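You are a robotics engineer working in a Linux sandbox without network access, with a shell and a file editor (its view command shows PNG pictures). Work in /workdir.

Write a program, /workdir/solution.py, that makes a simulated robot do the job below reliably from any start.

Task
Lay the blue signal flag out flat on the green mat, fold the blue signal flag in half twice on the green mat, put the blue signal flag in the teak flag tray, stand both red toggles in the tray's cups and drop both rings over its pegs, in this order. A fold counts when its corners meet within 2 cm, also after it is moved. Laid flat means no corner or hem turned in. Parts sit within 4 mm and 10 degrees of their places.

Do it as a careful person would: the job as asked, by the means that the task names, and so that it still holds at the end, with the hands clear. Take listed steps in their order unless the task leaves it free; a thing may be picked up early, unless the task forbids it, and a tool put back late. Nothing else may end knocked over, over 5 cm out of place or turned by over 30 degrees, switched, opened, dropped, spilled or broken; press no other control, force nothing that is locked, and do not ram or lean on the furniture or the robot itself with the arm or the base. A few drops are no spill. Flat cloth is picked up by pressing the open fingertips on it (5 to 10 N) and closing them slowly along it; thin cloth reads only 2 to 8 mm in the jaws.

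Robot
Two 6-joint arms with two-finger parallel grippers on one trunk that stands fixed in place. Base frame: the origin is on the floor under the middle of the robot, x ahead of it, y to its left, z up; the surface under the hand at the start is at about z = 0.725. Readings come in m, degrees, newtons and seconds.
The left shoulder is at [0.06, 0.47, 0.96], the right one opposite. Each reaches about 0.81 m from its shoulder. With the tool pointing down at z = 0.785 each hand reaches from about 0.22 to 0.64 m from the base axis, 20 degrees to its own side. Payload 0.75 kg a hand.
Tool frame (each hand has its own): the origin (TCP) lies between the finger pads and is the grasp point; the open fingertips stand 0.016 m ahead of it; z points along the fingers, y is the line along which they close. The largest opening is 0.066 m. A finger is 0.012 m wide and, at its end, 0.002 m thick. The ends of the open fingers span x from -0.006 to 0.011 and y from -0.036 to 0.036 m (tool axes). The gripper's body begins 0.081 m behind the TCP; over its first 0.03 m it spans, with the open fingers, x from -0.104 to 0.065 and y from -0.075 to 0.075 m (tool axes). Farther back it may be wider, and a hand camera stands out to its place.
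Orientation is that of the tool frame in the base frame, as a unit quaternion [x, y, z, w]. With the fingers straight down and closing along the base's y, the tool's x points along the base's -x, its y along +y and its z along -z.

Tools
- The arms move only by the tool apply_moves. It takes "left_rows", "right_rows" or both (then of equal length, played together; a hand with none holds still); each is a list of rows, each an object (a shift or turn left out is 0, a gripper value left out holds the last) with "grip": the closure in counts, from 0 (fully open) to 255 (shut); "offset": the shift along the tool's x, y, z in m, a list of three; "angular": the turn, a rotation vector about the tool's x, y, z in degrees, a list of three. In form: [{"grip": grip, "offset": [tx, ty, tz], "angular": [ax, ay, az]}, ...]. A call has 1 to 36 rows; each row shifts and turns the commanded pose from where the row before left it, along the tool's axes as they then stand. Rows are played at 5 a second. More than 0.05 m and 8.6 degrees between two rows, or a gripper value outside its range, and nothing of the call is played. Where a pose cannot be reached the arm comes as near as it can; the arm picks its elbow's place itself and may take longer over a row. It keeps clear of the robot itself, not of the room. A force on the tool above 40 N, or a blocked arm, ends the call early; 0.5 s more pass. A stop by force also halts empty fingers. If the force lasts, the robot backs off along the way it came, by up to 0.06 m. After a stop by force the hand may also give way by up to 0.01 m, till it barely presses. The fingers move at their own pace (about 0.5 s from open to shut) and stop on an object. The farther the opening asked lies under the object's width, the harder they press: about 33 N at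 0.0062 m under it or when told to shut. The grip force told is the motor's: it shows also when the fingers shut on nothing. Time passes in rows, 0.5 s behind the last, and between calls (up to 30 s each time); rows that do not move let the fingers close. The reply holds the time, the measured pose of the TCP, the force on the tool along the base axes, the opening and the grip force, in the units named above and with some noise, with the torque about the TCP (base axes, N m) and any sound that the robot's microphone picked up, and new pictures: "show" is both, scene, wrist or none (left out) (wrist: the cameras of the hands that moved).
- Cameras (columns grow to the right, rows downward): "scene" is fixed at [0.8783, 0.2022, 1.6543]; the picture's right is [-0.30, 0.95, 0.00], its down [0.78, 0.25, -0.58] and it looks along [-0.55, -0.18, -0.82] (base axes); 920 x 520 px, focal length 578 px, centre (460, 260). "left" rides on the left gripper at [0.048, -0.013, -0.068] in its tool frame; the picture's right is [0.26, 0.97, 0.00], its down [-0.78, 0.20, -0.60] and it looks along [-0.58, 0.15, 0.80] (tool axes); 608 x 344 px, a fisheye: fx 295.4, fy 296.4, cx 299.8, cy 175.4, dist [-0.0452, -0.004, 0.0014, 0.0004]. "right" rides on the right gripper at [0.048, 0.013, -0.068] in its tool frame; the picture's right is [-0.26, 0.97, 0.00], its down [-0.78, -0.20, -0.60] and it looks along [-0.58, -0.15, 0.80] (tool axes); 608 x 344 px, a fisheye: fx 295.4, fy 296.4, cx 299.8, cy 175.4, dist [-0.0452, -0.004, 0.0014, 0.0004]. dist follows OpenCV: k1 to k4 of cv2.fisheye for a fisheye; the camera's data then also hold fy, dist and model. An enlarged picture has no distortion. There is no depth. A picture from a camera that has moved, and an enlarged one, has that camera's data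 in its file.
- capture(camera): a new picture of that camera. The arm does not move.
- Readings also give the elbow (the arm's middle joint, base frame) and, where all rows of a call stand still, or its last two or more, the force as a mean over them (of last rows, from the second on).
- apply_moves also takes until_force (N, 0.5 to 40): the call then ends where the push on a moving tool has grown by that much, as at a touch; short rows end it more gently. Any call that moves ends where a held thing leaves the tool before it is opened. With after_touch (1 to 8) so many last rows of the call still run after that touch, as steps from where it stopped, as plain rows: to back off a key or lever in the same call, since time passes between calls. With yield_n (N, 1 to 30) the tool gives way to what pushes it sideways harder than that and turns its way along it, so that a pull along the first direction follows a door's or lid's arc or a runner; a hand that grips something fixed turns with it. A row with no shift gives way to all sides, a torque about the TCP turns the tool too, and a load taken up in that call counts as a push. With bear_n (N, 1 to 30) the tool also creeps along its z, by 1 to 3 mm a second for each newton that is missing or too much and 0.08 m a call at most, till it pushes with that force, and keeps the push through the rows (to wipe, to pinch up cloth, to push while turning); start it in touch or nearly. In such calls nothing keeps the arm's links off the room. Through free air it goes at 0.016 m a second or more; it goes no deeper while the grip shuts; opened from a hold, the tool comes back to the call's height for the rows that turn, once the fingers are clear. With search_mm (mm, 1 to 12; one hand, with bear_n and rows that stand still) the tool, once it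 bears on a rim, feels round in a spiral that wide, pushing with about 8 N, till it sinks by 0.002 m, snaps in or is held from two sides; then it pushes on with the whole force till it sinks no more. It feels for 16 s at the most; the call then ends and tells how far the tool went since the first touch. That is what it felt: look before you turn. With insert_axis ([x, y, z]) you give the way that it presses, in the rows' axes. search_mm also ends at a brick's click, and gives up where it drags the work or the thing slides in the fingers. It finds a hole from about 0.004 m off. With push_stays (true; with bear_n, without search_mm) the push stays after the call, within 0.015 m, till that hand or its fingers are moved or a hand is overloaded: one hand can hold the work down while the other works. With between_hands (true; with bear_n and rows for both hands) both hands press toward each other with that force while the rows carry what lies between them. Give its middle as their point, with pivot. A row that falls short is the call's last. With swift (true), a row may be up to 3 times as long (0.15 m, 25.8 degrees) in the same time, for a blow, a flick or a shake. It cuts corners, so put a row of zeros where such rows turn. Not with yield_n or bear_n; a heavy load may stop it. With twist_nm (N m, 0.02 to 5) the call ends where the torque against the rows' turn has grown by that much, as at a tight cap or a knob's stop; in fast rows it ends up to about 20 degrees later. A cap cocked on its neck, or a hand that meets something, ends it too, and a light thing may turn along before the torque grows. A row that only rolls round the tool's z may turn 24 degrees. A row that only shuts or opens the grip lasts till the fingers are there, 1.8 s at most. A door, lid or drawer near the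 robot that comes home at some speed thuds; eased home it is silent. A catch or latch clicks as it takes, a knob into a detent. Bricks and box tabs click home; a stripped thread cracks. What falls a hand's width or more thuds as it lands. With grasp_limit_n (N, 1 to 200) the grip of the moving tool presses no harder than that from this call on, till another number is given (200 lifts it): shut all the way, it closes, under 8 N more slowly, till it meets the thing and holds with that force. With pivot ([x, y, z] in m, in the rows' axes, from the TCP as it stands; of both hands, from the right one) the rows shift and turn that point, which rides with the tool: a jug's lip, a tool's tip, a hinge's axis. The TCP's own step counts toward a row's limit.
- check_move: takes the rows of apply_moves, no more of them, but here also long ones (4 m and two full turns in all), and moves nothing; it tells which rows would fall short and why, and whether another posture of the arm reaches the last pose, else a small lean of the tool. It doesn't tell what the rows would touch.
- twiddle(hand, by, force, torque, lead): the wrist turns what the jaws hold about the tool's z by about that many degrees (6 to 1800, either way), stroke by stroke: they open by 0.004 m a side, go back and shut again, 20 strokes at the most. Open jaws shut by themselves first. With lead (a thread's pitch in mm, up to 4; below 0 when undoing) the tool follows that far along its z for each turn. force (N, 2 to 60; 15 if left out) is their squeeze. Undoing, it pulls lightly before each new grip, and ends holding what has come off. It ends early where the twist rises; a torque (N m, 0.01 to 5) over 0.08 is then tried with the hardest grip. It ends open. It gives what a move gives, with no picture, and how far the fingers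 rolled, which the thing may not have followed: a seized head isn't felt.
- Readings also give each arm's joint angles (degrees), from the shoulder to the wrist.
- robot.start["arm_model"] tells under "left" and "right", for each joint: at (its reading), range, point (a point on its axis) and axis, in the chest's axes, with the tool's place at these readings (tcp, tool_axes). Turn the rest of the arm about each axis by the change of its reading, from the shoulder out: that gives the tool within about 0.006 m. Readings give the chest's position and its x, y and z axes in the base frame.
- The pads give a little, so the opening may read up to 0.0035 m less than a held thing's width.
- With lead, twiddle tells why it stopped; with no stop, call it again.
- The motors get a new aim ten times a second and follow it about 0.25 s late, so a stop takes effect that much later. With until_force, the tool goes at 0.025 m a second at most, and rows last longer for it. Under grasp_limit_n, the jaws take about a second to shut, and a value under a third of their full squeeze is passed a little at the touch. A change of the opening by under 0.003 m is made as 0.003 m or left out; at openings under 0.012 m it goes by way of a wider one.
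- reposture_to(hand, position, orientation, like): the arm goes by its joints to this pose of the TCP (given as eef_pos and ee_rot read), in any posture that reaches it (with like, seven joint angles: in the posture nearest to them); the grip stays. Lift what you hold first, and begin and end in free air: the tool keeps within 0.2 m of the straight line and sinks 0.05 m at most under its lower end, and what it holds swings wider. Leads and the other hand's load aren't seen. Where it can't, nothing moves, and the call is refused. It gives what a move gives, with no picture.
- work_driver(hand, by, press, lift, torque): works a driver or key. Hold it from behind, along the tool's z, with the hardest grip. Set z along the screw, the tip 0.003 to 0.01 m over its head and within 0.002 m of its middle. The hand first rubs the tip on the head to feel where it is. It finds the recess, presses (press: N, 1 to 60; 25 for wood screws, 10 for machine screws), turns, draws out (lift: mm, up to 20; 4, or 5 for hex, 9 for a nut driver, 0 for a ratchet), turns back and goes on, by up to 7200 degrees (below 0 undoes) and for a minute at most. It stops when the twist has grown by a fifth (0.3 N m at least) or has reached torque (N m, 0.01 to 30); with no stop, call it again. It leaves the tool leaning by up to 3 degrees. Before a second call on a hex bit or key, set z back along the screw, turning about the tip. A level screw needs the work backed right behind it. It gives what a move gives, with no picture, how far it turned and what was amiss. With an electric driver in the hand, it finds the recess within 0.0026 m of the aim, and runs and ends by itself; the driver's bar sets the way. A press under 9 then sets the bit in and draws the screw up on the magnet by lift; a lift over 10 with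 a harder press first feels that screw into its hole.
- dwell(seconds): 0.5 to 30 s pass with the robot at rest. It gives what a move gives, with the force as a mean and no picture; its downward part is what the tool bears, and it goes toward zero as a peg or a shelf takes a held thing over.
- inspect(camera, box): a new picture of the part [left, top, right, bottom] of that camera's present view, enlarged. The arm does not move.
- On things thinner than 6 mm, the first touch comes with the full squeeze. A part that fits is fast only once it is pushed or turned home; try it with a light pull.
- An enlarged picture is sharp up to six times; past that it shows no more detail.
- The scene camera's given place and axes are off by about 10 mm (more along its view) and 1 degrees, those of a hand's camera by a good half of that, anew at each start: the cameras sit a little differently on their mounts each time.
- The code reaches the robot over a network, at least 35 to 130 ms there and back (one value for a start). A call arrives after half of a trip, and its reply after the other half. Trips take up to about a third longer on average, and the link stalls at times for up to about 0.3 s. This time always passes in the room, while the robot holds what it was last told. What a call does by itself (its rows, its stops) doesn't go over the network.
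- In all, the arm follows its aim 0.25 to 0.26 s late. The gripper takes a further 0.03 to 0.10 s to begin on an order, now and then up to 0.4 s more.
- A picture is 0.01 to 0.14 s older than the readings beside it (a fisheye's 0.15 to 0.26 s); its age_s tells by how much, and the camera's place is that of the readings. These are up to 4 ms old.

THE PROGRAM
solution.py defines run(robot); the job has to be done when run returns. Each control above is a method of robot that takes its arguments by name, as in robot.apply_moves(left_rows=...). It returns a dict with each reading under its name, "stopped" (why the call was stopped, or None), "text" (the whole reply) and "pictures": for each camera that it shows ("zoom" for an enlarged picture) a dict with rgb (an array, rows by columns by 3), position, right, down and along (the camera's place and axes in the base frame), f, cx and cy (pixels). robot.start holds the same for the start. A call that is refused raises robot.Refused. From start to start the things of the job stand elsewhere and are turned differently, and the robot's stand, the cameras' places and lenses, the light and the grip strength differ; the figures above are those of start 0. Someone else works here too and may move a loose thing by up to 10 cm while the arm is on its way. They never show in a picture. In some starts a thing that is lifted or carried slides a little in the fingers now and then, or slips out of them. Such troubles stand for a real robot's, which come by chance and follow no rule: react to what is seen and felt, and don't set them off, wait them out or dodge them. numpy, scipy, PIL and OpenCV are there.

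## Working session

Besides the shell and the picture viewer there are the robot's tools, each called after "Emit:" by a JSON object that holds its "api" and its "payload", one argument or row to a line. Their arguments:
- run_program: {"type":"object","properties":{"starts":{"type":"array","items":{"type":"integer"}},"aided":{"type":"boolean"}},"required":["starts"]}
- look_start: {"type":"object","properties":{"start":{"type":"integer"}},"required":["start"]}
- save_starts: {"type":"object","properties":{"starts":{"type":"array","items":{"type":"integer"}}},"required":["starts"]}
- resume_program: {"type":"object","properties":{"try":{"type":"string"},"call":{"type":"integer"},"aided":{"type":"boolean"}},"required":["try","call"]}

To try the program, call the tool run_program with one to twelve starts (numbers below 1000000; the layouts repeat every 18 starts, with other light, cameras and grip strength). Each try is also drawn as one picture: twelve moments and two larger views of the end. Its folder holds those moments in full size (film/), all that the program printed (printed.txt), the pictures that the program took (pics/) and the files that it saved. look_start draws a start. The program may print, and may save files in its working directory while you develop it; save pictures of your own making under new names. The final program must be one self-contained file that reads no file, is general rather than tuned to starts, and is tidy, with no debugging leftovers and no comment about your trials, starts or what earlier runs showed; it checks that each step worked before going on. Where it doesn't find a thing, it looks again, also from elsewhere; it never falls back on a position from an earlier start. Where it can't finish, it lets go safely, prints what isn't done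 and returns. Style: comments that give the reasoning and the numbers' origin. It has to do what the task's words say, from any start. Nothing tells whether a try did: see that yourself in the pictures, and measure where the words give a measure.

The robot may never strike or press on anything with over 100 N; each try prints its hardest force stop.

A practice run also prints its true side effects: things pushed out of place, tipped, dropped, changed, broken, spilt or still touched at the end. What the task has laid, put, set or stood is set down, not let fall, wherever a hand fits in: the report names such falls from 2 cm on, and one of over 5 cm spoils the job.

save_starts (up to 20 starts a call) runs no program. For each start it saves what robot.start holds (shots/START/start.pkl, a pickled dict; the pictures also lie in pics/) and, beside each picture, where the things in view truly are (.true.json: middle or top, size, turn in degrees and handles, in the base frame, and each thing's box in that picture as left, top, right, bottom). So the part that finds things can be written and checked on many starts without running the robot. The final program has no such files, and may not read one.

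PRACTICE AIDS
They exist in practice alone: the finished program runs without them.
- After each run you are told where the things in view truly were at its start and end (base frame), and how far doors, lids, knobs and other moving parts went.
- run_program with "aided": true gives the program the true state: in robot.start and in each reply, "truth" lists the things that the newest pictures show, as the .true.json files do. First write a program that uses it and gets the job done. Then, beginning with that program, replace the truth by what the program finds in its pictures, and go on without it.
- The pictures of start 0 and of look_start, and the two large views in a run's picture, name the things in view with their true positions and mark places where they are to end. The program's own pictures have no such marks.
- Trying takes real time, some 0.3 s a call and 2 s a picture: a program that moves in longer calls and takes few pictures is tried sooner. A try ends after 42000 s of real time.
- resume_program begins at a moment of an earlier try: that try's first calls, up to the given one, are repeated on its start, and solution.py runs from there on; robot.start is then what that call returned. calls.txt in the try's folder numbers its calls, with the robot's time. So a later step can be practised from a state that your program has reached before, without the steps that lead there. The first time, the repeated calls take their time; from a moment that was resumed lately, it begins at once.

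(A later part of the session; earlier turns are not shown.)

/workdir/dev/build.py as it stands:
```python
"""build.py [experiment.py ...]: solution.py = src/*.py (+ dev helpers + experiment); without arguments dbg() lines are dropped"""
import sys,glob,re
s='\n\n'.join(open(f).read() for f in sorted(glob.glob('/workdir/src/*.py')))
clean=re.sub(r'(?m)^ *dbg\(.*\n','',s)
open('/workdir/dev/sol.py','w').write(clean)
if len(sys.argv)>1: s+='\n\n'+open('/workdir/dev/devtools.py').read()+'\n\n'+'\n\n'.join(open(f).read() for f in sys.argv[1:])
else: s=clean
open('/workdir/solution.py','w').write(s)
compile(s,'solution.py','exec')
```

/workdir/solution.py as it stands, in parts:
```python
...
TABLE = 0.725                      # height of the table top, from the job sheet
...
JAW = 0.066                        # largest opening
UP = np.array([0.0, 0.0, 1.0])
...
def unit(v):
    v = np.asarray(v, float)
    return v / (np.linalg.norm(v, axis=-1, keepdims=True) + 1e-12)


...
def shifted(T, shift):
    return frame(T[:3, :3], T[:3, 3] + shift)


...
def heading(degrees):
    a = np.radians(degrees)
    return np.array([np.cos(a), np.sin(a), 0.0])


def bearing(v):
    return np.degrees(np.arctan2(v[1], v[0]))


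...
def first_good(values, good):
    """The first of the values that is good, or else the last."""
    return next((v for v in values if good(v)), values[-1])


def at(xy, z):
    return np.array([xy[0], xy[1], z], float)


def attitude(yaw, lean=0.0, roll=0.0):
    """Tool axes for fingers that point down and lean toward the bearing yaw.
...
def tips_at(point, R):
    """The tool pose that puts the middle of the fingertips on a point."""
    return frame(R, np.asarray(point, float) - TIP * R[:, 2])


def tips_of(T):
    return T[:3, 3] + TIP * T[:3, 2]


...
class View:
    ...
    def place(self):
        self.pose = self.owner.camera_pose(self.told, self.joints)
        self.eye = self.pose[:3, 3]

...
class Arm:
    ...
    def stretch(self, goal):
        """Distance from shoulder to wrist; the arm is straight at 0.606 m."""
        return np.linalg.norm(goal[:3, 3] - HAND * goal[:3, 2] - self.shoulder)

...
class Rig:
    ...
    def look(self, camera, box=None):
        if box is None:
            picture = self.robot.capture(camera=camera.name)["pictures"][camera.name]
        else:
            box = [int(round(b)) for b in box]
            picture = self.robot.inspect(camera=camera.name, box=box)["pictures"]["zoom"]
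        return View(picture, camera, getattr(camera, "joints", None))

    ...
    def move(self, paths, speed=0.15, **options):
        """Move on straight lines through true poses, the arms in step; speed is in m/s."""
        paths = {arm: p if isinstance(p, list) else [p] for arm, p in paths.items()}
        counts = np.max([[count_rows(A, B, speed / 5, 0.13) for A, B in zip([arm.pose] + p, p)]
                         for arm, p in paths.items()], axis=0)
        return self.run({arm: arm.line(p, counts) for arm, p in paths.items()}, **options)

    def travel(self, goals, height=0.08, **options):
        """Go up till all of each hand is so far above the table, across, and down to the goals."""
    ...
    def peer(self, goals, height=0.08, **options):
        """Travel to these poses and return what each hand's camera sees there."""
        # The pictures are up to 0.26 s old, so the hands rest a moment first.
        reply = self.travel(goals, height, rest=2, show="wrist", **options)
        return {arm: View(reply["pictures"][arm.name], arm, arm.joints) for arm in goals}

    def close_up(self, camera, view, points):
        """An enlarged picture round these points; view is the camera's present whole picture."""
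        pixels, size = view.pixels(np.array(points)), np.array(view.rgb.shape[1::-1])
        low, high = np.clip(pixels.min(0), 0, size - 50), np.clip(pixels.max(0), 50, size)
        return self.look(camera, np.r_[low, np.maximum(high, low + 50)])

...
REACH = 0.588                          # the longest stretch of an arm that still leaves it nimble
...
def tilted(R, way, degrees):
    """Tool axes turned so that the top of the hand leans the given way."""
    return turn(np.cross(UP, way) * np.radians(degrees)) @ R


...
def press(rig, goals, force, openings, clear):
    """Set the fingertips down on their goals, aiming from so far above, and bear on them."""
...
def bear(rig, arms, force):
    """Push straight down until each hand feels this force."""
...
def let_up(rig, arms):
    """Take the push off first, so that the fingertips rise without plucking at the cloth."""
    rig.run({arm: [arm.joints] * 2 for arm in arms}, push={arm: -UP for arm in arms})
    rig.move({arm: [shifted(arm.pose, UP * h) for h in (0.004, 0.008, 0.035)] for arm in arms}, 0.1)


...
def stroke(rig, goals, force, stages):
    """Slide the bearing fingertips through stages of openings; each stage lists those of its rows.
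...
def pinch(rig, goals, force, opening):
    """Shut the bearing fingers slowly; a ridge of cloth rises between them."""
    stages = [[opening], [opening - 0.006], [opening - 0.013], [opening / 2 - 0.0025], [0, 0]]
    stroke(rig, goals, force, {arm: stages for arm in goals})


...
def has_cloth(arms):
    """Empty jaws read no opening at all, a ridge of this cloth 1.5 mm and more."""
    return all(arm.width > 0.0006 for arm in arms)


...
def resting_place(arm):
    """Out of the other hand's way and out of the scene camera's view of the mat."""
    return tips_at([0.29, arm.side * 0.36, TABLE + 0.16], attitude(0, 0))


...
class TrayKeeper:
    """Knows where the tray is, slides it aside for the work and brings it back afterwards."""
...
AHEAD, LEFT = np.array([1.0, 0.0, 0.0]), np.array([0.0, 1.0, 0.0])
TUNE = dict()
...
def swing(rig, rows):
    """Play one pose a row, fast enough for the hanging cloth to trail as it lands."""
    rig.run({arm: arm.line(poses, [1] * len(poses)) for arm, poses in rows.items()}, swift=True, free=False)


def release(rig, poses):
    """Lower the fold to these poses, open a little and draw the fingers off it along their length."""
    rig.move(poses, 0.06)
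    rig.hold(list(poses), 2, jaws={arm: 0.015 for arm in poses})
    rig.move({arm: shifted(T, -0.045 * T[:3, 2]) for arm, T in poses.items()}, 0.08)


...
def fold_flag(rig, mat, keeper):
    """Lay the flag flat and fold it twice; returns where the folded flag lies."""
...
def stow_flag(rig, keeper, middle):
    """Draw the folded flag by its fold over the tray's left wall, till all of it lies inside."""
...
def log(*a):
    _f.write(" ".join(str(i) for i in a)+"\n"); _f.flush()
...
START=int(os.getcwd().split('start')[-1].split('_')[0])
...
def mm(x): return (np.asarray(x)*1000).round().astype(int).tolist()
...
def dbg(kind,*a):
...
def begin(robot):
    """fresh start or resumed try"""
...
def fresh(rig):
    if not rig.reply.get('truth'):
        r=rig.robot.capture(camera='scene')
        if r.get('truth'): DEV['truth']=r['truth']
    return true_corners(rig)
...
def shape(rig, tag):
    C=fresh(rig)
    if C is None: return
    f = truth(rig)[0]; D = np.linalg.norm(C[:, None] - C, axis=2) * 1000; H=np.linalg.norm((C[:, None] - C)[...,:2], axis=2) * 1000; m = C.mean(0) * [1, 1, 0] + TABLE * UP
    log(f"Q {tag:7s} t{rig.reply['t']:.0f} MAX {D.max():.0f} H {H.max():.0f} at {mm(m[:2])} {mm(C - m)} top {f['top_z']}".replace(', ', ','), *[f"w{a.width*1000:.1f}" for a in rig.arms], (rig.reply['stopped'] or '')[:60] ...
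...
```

```bash
cd /workdir; for d in runs/033_*/ runs/034_*/ ; do echo $d; grep -hE "^mode|^Q (hang|FOLD2)|TROUBLE" $d/log.txt | cut -c1-150; done 2>/dev/null | head -100
```

```text
runs/033_start216/
mode mode=0 bias=0.008 o2=0 f2=9.0 run2=0.09 o3=0.064 y3=0 carry=0.06 final=0.3
TROUBLE fold 1
runs/033_start217/
mode mode=45 bias=0.004 o2=0.04 f2=9.0 run2=0.06 o3=0.064 y3=0 carry=0.12 final=0.31140376100480327
Q hang    t103 MAX 96 at [602,-215] [[26,-30,117],[-28,16,90],[-46,4,100],[48,11,116]] open 0.12 top 0.943 w0.0 w1.7 
Q FOLD2   t119 MAX 65 at [438,-180] [[12,-28,3],[-3,35,0],[-19,7,0],[9,-15,12]] open 0.23 top 0.756 w16.0 w65.8 
runs/033_start218/
mode mode=0 bias=0.01 o2=0 f2=9.0 run2=0.09 o3=0.05 y3=0 carry=0.06 final=0.3
Q hang    t99 MAX 84 at [562,218] [[-4,13,99],[6,4,97],[40,-1,74],[-42,-17,79]] open 0.12 top 0.944 w1.8 w0.0 
Q FOLD2   t112 MAX 32 at [424,220] [[-11,11,0],[-8,3,2],[14,-9,2],[4,-4,0]] open 0.25 top 0.756 w15.5 w66.0 
runs/033_start219/
mode mode=90 bias=0.004 o2=0.036 f2=9.0 run2=0.06 o3=0.05 y3=0 carry=0.12 final=0.3
Q hang    t114 MAX 130 at [503,-117] [[37,-12,2],[-32,-32,0],[-32,-14,43],[27,57,74]] open 0.2 top 0.941 w0.0 w1.5 
Q FOLD2   t126 MAX 114 at [457,-107] [[62,-16,1],[-6,-40,0],[-37,-8,3],[-18,64,1]] open 0.29 top 0.766 w16.1 w66.0 
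runs/033_start220/
mode mode=45 bias=0.004 o2=0.04 f2=9.0 run2=0.09 o3=0.064 y3=0 carry=0.06 final=0.3
Q hang    t96 MAX 95 at [611,-215] [[19,-21,114],[-13,18,68],[-49,2,90],[43,2,112]] open 0.12 top 0.945 w0.0 w1.8 
Q FOLD2   t109 MAX 63 at [424,-188] [[-9,-24,4],[20,32,1],[-4,9,0],[-9,-19,12]] open 0.23 top 0.763 w16.0 w66.0 
runs/033_start221/
mode mode=0 bias=0.01 o2=0 f2=9.0 run2=0.06 o3=0.064 y3=0 carry=0.12 final=0.3
Q hang    t95 MAX 327 at [474,-37] [[17,158,3],[6,-156,0],[-14,-164,0],[-9,163,14]] open 0.44 top 0.753 w0.0 w0.0 
Q FOLD2   t108 MAX 327 at [474,-37] [[17,158,3],[6,-156,0],[-14,-164,0],[-9,163,14]] open 0.44 top 0.753 w16.0 w65.9 
runs/033_start222/
mode mode=90 bias=0.004 o2=0.036 f2=9.0 run2=0.09 o3=0.05 y3=0 carry=0.06 final=0.3
Q hang    t114 MAX 221 at [574,-147] [[94,-76,0],[-85,53,0],[31,-45,64],[-39,69,87]] open 0.19 top 0.946 w0.0 w1.5 
Q FOLD2   t125 MAX 221 at [455,-133] [[93,-79,0],[-8,32,0],[-30,-37,2],[-56,84,11]] open 0.32 top 0.759 w16.0 w65.7 
runs/033_start223/
mode mode=0 bias=0.008 o2=0 f2=9.0 run2=0.06 o3=0.05 y3=0 carry=0.12 final=0.3
Q hang    t92 MAX 56 at [615,206] [[14,10,107],[4,1,93],[12,-22,68],[-30,10,73]] open 0.1 top 0.944 w1.6 w0.0 
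Q FOLD2   t105 MAX 48 at [430,208] [[-21,20,0],[6,-5,1],[8,-18,4],[7,3,0]] open 0.26 top 0.75 w16.4 w65.6 
runs/033_start224/
mode mode=0 bias=0.01 o2=0 f2=9.0 run2=0.09 o3=0.064 y3=-0.03 carry=0.06 final=0.3
Q hang    t102 MAX 61 at [612,-227] [[5,-14,91],[0,-2,97],[-28,-3,52],[23,19,78]] open 0.12 top 0.939 w0.0 w1.8 
Q FOLD2   t119 MAX 36 at [427,-219] [[-5,-13,4],[-18,-1,0],[17,5,5],[7,9,12]] open 0.24 top 0.765 w16.0 w65.5 
runs/033_start228/
mode mode=90 bias=0.004 o2=0.036 f2=9.0 run2=0.06 o3=0.064 y3=-0.03 carry=0.12 final=0.3
Q hang    t104 MAX 256 at [556,111] [[-49,115,2],[19,-132,0],[19,60,32],[12,-44,72]] open 0.24 top 0.928 w1.4 w0.0 
Q FOLD2   t116 MAX 270 at [444,106] [[-19,131,2],[39,-133,0],[8,53,6],[-28,-52,5]] open 0.28 top 0.771 w15.8 w66.0 
runs/033_start230/
mode mode=0 bias=0.008 o2=0 f2=9.0 run2=0.09 o3=0.05 y3=-0.03 carry=0.06 final=0.31403143166059466
Q hang    t116 MAX 337 at [461,-60] [[18,158,3],[-17,-157,0],[-3,-169,0],[2,168,13]] open 0.42 top 0.761 w0.0 w0.0 
Q FOLD2   t128 MAX 337 at [461,-59] [[18,159,3],[-17,-157,0],[-3,-169,0],[2,168,13]] open 0.42 top 0.76 w16.3 w66.0 
runs/033_start232/
mode mode=45 bias=0.004 o2=0.04 f2=9.0 run2=0.06 o3=0.05 y3=-0.03 carry=0.12 final=0.3
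TROUBLE the flag does not lie flat
runs/034_start216/
mode mode=45 o2=0.04 depth=0.022 lean=8 f2=9.0 run2=0.08 pull=0.0 o3=0.064 y3=0 carry=0.06 final=0.3
TROUBLE no near pinch
runs/034_start217/
mode mode=58 o2=0.036 depth=0.032 lean=30 f2=9.0 run2=0.08 pull=0.0 o3=0.064 y3=0 carry=0.06 final=0.31140376100480327
Q hang    t150 MAX 138 at [611,-115] [[50,-31,94],[-44,31,37],[-64,23,48],[58,-24,93]] open 0.1 top 0.95 w2.0 w1.7 
Q FOLD2   t161 MAX 69 at [457,-117] [[-5,-29,19],[14,36,6],[-5,18,0],[-4,-24,25]] open 0.24 top 0.751 w15.7 w65.5 
runs/034_start218/
mode mode=35 o2=0.044 depth=0.022 lean=8 f2=9.0 run2=0.08 pull=0.0 o3=0.05 y3=0 carry=0.06 final=0.3
TROUBLE no near pinch
runs/034_start219/
mode mode=45 o2=0.04 depth=0.032 lean=30 f2=9.0 run2=0.08 pull=0.0 o3=0.05 y3=0 carry=0.12 final=0.3
Q hang    t110 MAX 104 at [571,-107] [[-3,-35,66],[-23,34,28],[-28,20,29],[54,-19,73]] open 0.08 top 0.944 w2.2 w1.5 
Q FOLD2   t122 MAX 62 at [450,-104] [[-17,-32,5],[10,25,2],[9,6,4],[-3,2,16]] open 0.24 top 0.755 w16.4 w66.0 
runs/034_start220/
mode mode=58 o2=0.036 depth=0.022 lean=8 f2=9.0 run2=0.08 pull=0.0 o3=0.064 y3=0 carry=0.12 final=0.3
Q hang    t151 MAX 72 at [573,-25] [[-9,2,0],[-4,30,27],[-3,5,27],[17,-38,15]] open 0.12 top 0.944 w2.0 w31.0 
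Q FOLD2   t162 MAX 87 at [472,-43] [[18,5,0],[-17,39,0],[-9,-2,11],[9,-43,2]] open 0.23 top 0.755 w16.0 w66.0 
runs/034_start221/
mode mode=35 o2=0.044 depth=0.032 lean=30 f2=9.0 run2=0.08 pull=0.0 o3=0.064 y3=0 carry=0.12 final=0.3
TROUBLE no near pinch
runs/034_start222/
mode mode=45 o2=0.04 depth=0.022 lean=8 f2=9.0 run2=0.08 pull=0.008 o3=0.05 y3=0 carry=0.06 final=0.3
Q hang    t130 MAX 96 at [434,-39] [[-17,26,15],[-33,31,31],[-2,-45,32],[51,-12,48]] open 0.12 top 0.953 w1.9 w1.1 
Q FOLD2   t144 MAX 176 at [474,-57] [[-2,11,0],[-29,24,10],[-51,-75,0],[81,41,9]] open 0.22 top 0.814 w15.6 w66.1 
runs/034_start223/
mode mode=58 o2=0.036 depth=0.032 lean=30 f2=9.0 run2=0.08 pull=0.008 o3=0.05 y3=0 carry=0.06 final=0.3
Q hang    t115 MAX 83 at [556,125] [[-38,-2,49],[22,15,50],[44,2,55],[-28,-15,46]] open 0.07 top 0.939 w1.6 w1.8 
Q FOLD2   t128 MAX 28 at [450,107] [[-7,14,0],[8,3,1],[5,-9,10],[-6,-8,0]] open 0.22 top 0.749 w16.0 w65.8 
runs/034_start224/
mode mode=35 o2=0.044 depth=0.022 lean=8 f2=9.0 run2=0.08 pull=0.008 o3=0.064 y3=0 carry=0.06 final=0.3
Q hang    t130 MAX 97 at [455,-102] [[33,-2,52],[-36,-21,62],[-39,-15,42],[42,37,57]] open 0.09 top 0.948 w2.0 w1.8 
Q FOLD2   t140 MAX 188 at [502,-88] [[58,-10,4],[-40,-5,0],[-99,-6,36],[83,22,0]] open 0.18 top 0.8 w15.8 w66.0 
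runs/034_start228/
mode mode=45 o2=0.04 depth=0.032 lean=30 f2=9.0 run2=0.08 pull=0.008 o3=0.064 y3=0 carry=0.12 final=0.3
TROUBLE no far pinch
runs/034_start230/
mode mode=58 o2=0.036 depth=0.022 lean=8 f2=9.0 run2=0.08 pull=0.008 o3=0.05 y3=0 carry=0.12 final=0.31403143166059466
TROUBLE no near pinch
runs/034_start232/
mode mode=35 o2=0.044 depth=0.032 lean=30 f2=9.0 run2=0.08 pull=0.008 o3=0.05 y3=0 carry=0.12 final=0.3
Q hang    t140 MAX 140 at [566,53] [[-4,-59,0],[13,-65,15],[22,62,53],[-30,61,58]] open 0.11 top 0.948 w1.6 w1.8 
Q FOLD2   t153 MAX 155 at [473,47] [[37,-61,0],[19,-65,7],[-16,54,0],[-40,73,0]] open 0.28 top 0.766 w16.1 w65.7 
```

```bash
cd /workdir; grep -n "def fold2" -A48 dev/y7.py | cut -c1-240
```

```text
37:def fold2(rig, far):
38-    near = rig.left if far is rig.right else rig.right; arms = [near, far]; o = 0.044; mode = TUNE['mode']; o2 = TUNE['o2']
39-    C = true_corners(rig); y = C[:, 1].mean() - 0.001
40-    N = tips_at([C[:, 0].mean() - 0.141 + TUNE['depth'], y, TABLE], attitude(0, TUNE['lean']))
41-    rig.travel({far: lookout(far, at([C[:, 0].mean() - 0.06, y], TABLE), 0.33, -far.side * 70, 35)}, 0.08, jaws={far: JAW}); rig.travel({near: shifted(N, UP * 0.05)}, 0.08, jaws={near: o}, rest=2)
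42-    log('   gap watch', mm(hand_gap(far.pose, N))); dbg('wrist', rig, 'edge', near)
43-    aimed(rig, near, N, TUNE['f2'], o, 0.022); dbg('wrist', rig, 'edgedown', near)
44-    pinch(rig, {near: N}, TUNE['f2'], o); rig.hold([near], 1, show='both'); dbg('wrist', rig, 'nshut', near); dbg('wrist', rig, 'nshut', far); shape(rig, 'near')
45-    if near.width < 0.0005: raise Trouble('no near pinch')
46-    C = true_corners(rig); A, B = (C[0] + C[3]) / 2, (C[1] + C[2]) / 2; out = unit(np.cross(A - B, UP))
47-    hem = at((A + B) / 2 + out * np.sqrt(max(0, 0.189 ** 2 - np.sum((A - B) ** 2) / 4)), TABLE) - LEFT * 0.001
48-    def far_pose(hem, lean):
49-        R = attitude(-far.side * mode, lean); way = unit(R[:, 1] * [1, 1, 0]) * -np.sign(R[0, 1])
50-        return dipped(tips_at(hem + AHEAD * (0.005 + way[0] * o2 / 2), R), -way, 0.0006, o2), way
51-    lf = least(range(0, 30, 2), lambda l: far.stretch(shifted(far_pose(hem, l)[0], UP * 0.04)) < REACH - 0.004); F, way = far_pose(hem, lf)
52-    p = tips_of(near.pose); leaning = lambda l: resting(tips_at(at(p, TABLE + 0.002), attitude(0, l)))
53-    ln = least(range(TUNE['lean'], 46, 2), lambda l: hand_gap(leaning(l), shifted(F, way * o2 / 2)) > 0.014)
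54-    rig.run({near: [near.joints]}, push={near: -UP}); rig.move({near: leaning(ln)}, 0.05)
55-    rig.travel({far: shifted(F, UP * 0.04)}, 0.1, jaws={far: o2}, rest=2)
56-    view = rig.look(far); dbg('keep', rig, 'hem', view); P = Border(view, hem, 0.05, 0.0005); P = P.points[(P.normals[:, 0] > 0.8) & (np.abs(P.points[:, 1] - hem[1]) < 0.025)]
57-    log('   hem', mm(hem[:2]), None if len(P) < 10 else mm(np.median(P[:, 0]) + 0.002 - hem[0]), 'leans', ln, lf, 'gap', mm(hand_gap(near.pose, F)), 'plat', mm(platform_gap(near.pose)))
58-    if len(P) >= 10: hem[0] = np.median(P[:, 0]) + 0.002; F, way = far_pose(hem, lf)
59-    aimed(rig, far, F, TUNE['f2'], o2, 0.012); stroke(rig, {far: F}, TUNE['f2'], {far: [[o2]]}); dbg('wrist', rig, 'down', far)
60-    rig.move({far: tips_at(tips_of(far.pose) + way * (o2 - 0.004) / 2, F[:3, :3])}, 0.014, push={far: -TUNE['f2'] * UP}, jaws={far: 0}, rest=2, show='wrist')
61-    dbg('wrist', rig, 'shut', far); shape(rig, 'pinched')
62-    if far.width < 0.0005: raise Trouble('no far pinch')
63-    mid = (tips_of(near.pose) + tips_of(far.pose)) / 2
64-    rel = {a: shifted(a.pose, -mid) for a in arms}
65-    d = tips_of(far.pose) - tips_of(near.pose); skew = bearing(d); log('   span', mm(d))
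66-    rel = {a: shifted(T, unit(tips_of(T)) * TUNE['pull'] / 2) for a, T in rel.items()}
67-    s = far.side; l = (FLAG[1] - o) / 2; final = TUNE['final']; e = final + 0.02; D = l + TUNE['run2']
68-    def pair(x, y, h, yaw, tilt):
69-        P = frame(tilted(turn(UP * np.radians(s * yaw - skew * yaw / 90)), -AHEAD, tilt), [x, y, TABLE + h]); return {a: P @ rel[a] for a in arms}
70-    def path(P): return {a: [p[a] for p in P] for a in arms}
71-    rig.run({a: [a.joints] for a in arms}, push={a: -UP for a in arms})
72-    rig.move(path([pair(mid[0], mid[1], 0.03, 0, 0), pair(mid[0] - 0.01, mid[1], 0.09, 0, 0)]), 0.1, rest=1, show='both'); shape(rig, 'half'); snap2(rig, 'half', mid)
73-    top = l + 0.035
74-    rig.move(path([pair(mid[0] - 0.02, s * 0.04, top, 10, 0), pair(0.42, s * 0.05, top, 45, 0), pair(0.47, s * 0.06, top, 90, 10), pair(e + D, s * 0.065, top, 90, 30)]), 0.12, rest=3, show='wrist'); shape(rig, 'hang'); snap2(rig, 'hang',
75-    y1 = s * 0.04
76-    P = [pair(e + D * (1 - u), s * 0.065 + (y1 - s * 0.065) * u * 0.5, h, 90, t) for u, h, t in ((0.38, l - 0.005, 25), (0.745, 0.51 * l, 20), (0.89, 0.33 * l, 15), (0.97, 0.03, 10), (1, 0.016, 6))]
77-    rig.run({a: a.line(p, [1] * len(p)) for a, p in path(P).items()}, swift=True, free=False)
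78-    end = pair(final, (y1 + s * 0.065) / 2, 0.008, 90, 0)
79-    rig.move(end, 0.06, show='wrist'); shape(rig, 'laid'); log('   plat', mm([platform_gap(a.pose) for a in arms]))
80-    rig.hold(arms, 2, jaws={a: 0.016 for a in arms})
81-    rig.move({a: shifted(T, -T[:3, 2] * 0.05) for a, T in end.items()}, 0.08)
82-    rig.travel({rig.left: resting_place(rig.left), rig.right: shifted(rig.right.pose, UP * 0.03 - LEFT * 0.03)}, 0.08)
83-    c = at([final + 0.06, (y1 + s * 0.065) / 2], TABLE)
84-    v = rig.peer({rig.right: lookout(rig.right, c, 0.26, 0)}, jaws={rig.right: JAW})[rig.right]; shape(rig, 'FOLD2'); dbg('keep', rig, 'FOLD2', v)
85-    dbg('keep', rig, 'FOLD2z', rig.close_up(rig.right, v, [c + [x, y, 0] for x in (-0.12, 0.14) for y in (-0.1, 0.1)]))
```

```bash
cd /workdir; cat > dev/g1.py <<'EOF'
ORDER=[216,217,218,219,220,221,222,223,224,228,230,232]
S1={'old':[(87,123,22),(170,65,18),(203,42,14),(221,25,10),(228,14,6)],'fast':[(115,112,22),(196,52,16),(222,25,9),(228,14,6)]}
S2={'fast':[(0,185,30),(115,130,20),(205,58,4),(240,22,-8),(275,8,-22)],
    'comb':[(0,185,30),(50,152,27),(100,138,23),(150,122,18),(197,92,11),(240,58,4),(275,22,-8),(300,8,-22)],
    'both':[(0,185,30),(110,142,22),(185,108,14),(245,58,4),(277,22,-8),(300,8,-22)]}
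def snap2(rig, tag, c):
    if 'sv' not in DEV: DEV['sv'] = rig.look(rig.scene)
    dbg('keep', rig, tag, rig.close_up(rig.scene, DEV['sv'], [[c[0] + x, c[1] + y, TABLE + z] for x in (-0.1, 0.1) for y in (-0.18, 0.18) for z in (0, 0.2)]))

def second_fold(rig, mat, left, right):
    arm, other = (rig.right, rig.left) if mat.place[1] < 0.02 else (rig.left, rig.right)
    opening, force, yaw = 0.065, 10.0, bearing(left - right) - 90
    spot = (left + right) / 2 - TUNE['back'] * heading(yaw) + TUNE['ybias'] * LEFT
    lean = first_good(range(0, 30, 2), lambda lean: arm.stretch(tips_at(spot + [0, 0, 0.05], attitude(yaw, lean))) < REACH - 0.005)
    aim = goal = tips_at(spot, attitude(yaw, lean))
    rig.travel({other: resting_place(other), arm: shifted(goal, UP * 0.05)}, 0.07, jaws={arm: opening})
    for attempt in range(3):
        press(rig, {arm: aim}, force, {arm: opening}, 0.012)
        miss = (tips_of(arm.pose) - spot) * [1, 1, 0]
        dbg('aim2', rig, arm, goal)
        if abs(miss[1]) < 0.002 or attempt == 2:
            break
        aim = shifted(aim, -0.6 * miss)
        let_up(rig, [arm])
    pinch(rig, {arm: goal}, force, opening)
    taken, end, turned = arm.pose, -0.05 if arm is rig.left else -0.14, -arm.side * 180
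    log('   lean', lean); shape(rig, 'pinched'); dbg('wrist', rig, 'shut', arm)

    def hand(xy, height, yaw, tilt, lean=0.0):
        def pose(give):
            return tips_at(at(xy, TABLE + height), tilted(attitude(yaw, lean), -LEFT, tilt - arm.side * give))
        return pose(first_good(range(0, 50, 2), lambda give: arm.stretch(pose(give)) < REACH - 0.01))

    x = min(mat.place[0] - 0.03, 0.40); sw = TUNE['swing2']; y0 = tips_of(taken)[1]
    rows = [hand([x, end + (sw[-1][0] - way) / 1000], height / 1000, turned, tilt) for way, height, tilt in sw]
    rig.run({arm: [arm.joints]}, push={arm: -UP})
    if has_cloth([arm]):
        rig.move({arm: [hand(tips_of(taken), height, yaw, 0, share * lean)
                        for height, share in ((0.02, 1), (0.09, 1), (0.15, 0.5), (0.2, 0))]}, 0.08, rest=2)
        dbg('shape', rig, 'hang'); snap2(rig, 'hang', tips_of(taken))
    if has_cloth([arm]):
        rig.move({arm: [hand([x, y0 + arm.side * 0.06], 0.2, turned * u, 0) for u in (0.33, 0.67, 1)]}, 0.1)
        rig.move({arm: [shifted(rows[0], UP * 0.01), rows[0]]}, 0.1, rest=4); shape(rig, 'ready')
    if not has_cloth([arm]):
        release(rig, {arm: shifted(arm.pose, UP * 0.01)})
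        return None
    swing(rig, {arm: rows[1:-1]})
    release(rig, {arm: rows[-1]})
    dbg('shape', rig, 'FOLD2')
    return np.array([x + 0.01, end + 0.07, TABLE])

def view_tips(rig, arm, tag, u, z=0.0):
    K = at(fresh(rig).mean(0), TABLE + z); other = rig.left if arm is rig.right else rig.right
    v = rig.peer({arm: tips_at(K + UP * 0.06 - u * 0.005, attitude(bearing(-u), 15)), other: resting_place(other)}, 0.05, jaws={arm: JAW})[arm]
    dbg('keep', rig, tag, v, rig.close_up(arm, v, [K + [x, y, 0] for x in (-0.05, 0.05) for y in (-0.05, 0.05)]))

def squeeze(rig, arm, u, pull, z=0.0, force=9.0):
    C = fresh(rig) * [1, 1, 0] + (TABLE + z) * UP; t = np.cross(UP, u)
    pairs_ = [(np.linalg.norm(C[i] - C[j]), i, j) for i in range(4) for j in range(i) if abs((C[i] - C[j]) @ t) > 1.1 * abs((C[i] - C[j]) @ u)]
    if not pairs_ or max(pairs_)[0] < 0.010: log('   nothing to squeeze'); return False
    d, i, j = max(pairs_); e = unit(C[i] - C[j]); e *= np.sign(e @ t)
    opening = min(JAW, d + 0.006); yaw = bearing(e) + 90; lean = 15
    mid = (C[i] + C[j]) / 2 - 0.009 * u
    R = attitude(yaw, lean); goal = tips_at(at(mid - 0.0085 * R[:, 0], TABLE + z), R)
    log('   squeeze', i, j, mm(d), 'yaw', round(yaw), 'pull', pull)
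    rig.move({arm: shifted(goal, UP * 0.035)}, 0.15, jaws={arm: opening})
    press(rig, {arm: goal}, force, {arm: opening}, 0.008); aim(rig, {arm: goal})
    stroke(rig, {arm: goal}, force, {arm: [[opening]]}); dbg('wrist', rig, 'down', arm); shape(rig, 'down')
    start = tips_of(arm.pose); n = 3 if opening > 0.03 else 2
    for s in np.arange(1, n + 1) / n:
        width = opening + s * (0.003 - opening)
        if pull:
            tips = at(start + u * pull * s, tips_of(arm.pose)[2])
            if rig.move({arm: tips_at(tips, R)}, 0.03, push={arm: force * (0.4 * u - UP)}, jaws={arm: width})['stopped']:
                arm.push = np.zeros(3); bear(rig, [arm], force)
        stroke(rig, {arm: goal}, force, {arm: [[width]]})
    shape(rig, 'shut'); dbg('wrist', rig, 'sqshut', arm)
    rig.run({arm: [arm.joints] * 2}, push={arm: -UP}, jaws={arm: 0.012})
    rig.move({arm: [shifted(arm.pose, UP * h) for h in (0.004, 0.008, 0.035)]}, 0.1)
    return True

@guarded
def run(robot):
    rig,mat=begin(robot); keeper=TrayKeeper(rig); k=ORDER.index(START)
    b=['fast','comb','both'][k%3]; back=[0.045,0.058][k//3%2]; log('mode',b,back)
    TUNE.update(bias=(0.001,0.006),swing1=S1['fast'],swing2=S2[b],ybias=-0.002,back=back)
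    middle=fold_flag(rig,mat,keeper)
    u=heading(135)
    for n in range(2):
        view_tips(rig,rig.left,'tips',u)
        if np.ptp(fresh(rig),axis=0).max()>0.09 or not squeeze(rig,rig.left,u,[0.03,0][(k//6+n)%2]): break
        shape(rig,f'SQ{n}')
    else: view_tips(rig,rig.left,'tips',u)
    stow_flag(rig,keeper,middle); log('STOWED',rig.reply['t'])
EOF
python3 dev/build.py dev/g1.py && python3 dev/lint.py solution.py; cat dev/dry7.py
```

```text
import sys,os; st=int(sys.argv[1]); d=f'/tmp/fake_start{st}'; os.makedirs(d,exist_ok=True); os.chdir(d); sys.path[:0]=['/workdir','/workdir/dev']
import solution as S, numpy as np
from fake import Fake
f=Fake(st); f.S=S; f.arms={h:S.Arm(h,f.start) for h in('left','right')}
for a in f.arms.values(): a.felt=0
f.start['stopped']=f.r['stopped']=None
S.STIFFNESS=S.STIFFNESS*1e4; S.STICTION=S.STICTION*1e-3; S.bear=lambda *a:None
y=float(sys.argv[2])
S.choose_place=lambda rig,mat: np.array([0.27,y])
def lf(rig,mat,place):
    c=S.corners_from([S.at([0.42+w[0]*0.15,y+w[1]*0.189],0.725) for w in S.DIAGONALS]); S.view_sides(rig,c); return c
S.lay_flat=lf
class K:
    def __init__(s,r): s.tray=S.Tray([0.4,y-0.38,0.2])
    def find(s): return s.tray
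    def make_room(s,*a): pass
S.TrayKeeper=K
S.Corner.seen=lambda s,*a,**k:s; S.Corner.upper=lambda s,v:None
ff=S.folded_flag
def folded(rig,m):
    try: ff(rig,m)
    except S.Trouble: pass
    return np.array([[m[0]+a,m[1]+b,0.737] for a in np.arange(-.07,.07,.005) for b in np.arange(-.09,.09,.005)])
S.folded_flag=folded
S.Arm.width=property(lambda s:0.002,lambda s,v:None)
S.run(f); print(''.join(l for l in open('log.txt') if not l.startswith(('Q ','P ','PINCH','     stroke','   V'))))
```

```bash
cd /workdir; sed -e 's/^S.run(f)/S.fresh=lambda rig: np.array([[0.33,0.02,0.725],[0.34,0.03,0.725],[0.32,0.01,0.725],[0.33,0.02,0.725]])+[0,0.09*(y>0.01),0]; S.shape=S.pinched=lambda *a:None\nS.run(f)/' dev/dry7.py > dev/dry8.py; for a in "216 0" "218 0.02" "228 0.073" "230 -0.06"; do python3 dev/dry8.py $a 2>&1 | head -22 | cut -c1-150; echo ----; done
```

```text
mode fast 0.045
   aim l[-0.   0.   1.2] r[-0.  -0.   1.2]
   aim2 r [-0.  -0.   0.5] 0.0 vs truth y -7 yaw 1.7
   lean 0
   squeeze 2 1 28 yaw -45 pull 0.03
   aim l[ 0.  -0.   2.7]
   squeeze 2 1 28 yaw -45 pull 0
   aim l[0.  0.  2.7]
   bundle [400, -72] [175, 140] 0 inside 0.0
   bundle [423, -368] [175, 140] 0 inside 1.0
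STOWED 102.0000000000002

----
mode both 0.045
   aim l[-0.1  0.   1.2] r[-0.  -0.   1.2]
   aim2 l [-0.   0.   0.5] 0.0 vs truth y -38 yaw 1.7
   lean 0
   squeeze 2 1 28 yaw -45 pull 0.03
   aim l[0.  0.  2.7]
   squeeze 2 1 28 yaw -45 pull 0
   aim l[-0.  -0.   2.7]
   bundle [396, 17] [140, 175] 0 inside 0.0
   bundle [423, -348] [140, 175] 0 inside 1.0
STOWED 101.40000000000018

----
mode fast 0.058
   aim l[-0.1  0.   1.2] r[-0.  -0.   1.2]
   aim2 l [-0.   0.   0.5] -0.0 vs truth y -35 yaw 1.7
   lean 0
   squeeze 2 1 28 yaw -45 pull 0
   aim l[0.  0.  2.7]
   squeeze 2 1 28 yaw -45 pull 0.03
   aim l[0.  0.  2.7]
   bundle [393, 17] [140, 175] 0 inside 0.0
   bundle [423, -295] [140, 175] 0 inside 1.0
STOWED 100.00000000000016

----
mode comb 0.058
   aim l[-0.   0.   1.2] r[-0.1 -0.   1.2]
   aim2 r [-0.  -0.   0.5] 0.0 vs truth y 32 yaw 1.7
   lean 0
   squeeze 2 1 28 yaw -45 pull 0
   aim l[0.  0.  2.7]
   squeeze 2 1 28 yaw -45 pull 0.03
   aim l[0.  0.  2.7]
   bundle [410, -72] [175, 140] 0 inside 0.0
   bundle [423, -428] [140, 175] 0 inside 1.0
STOWED 104.20000000000023

----
```

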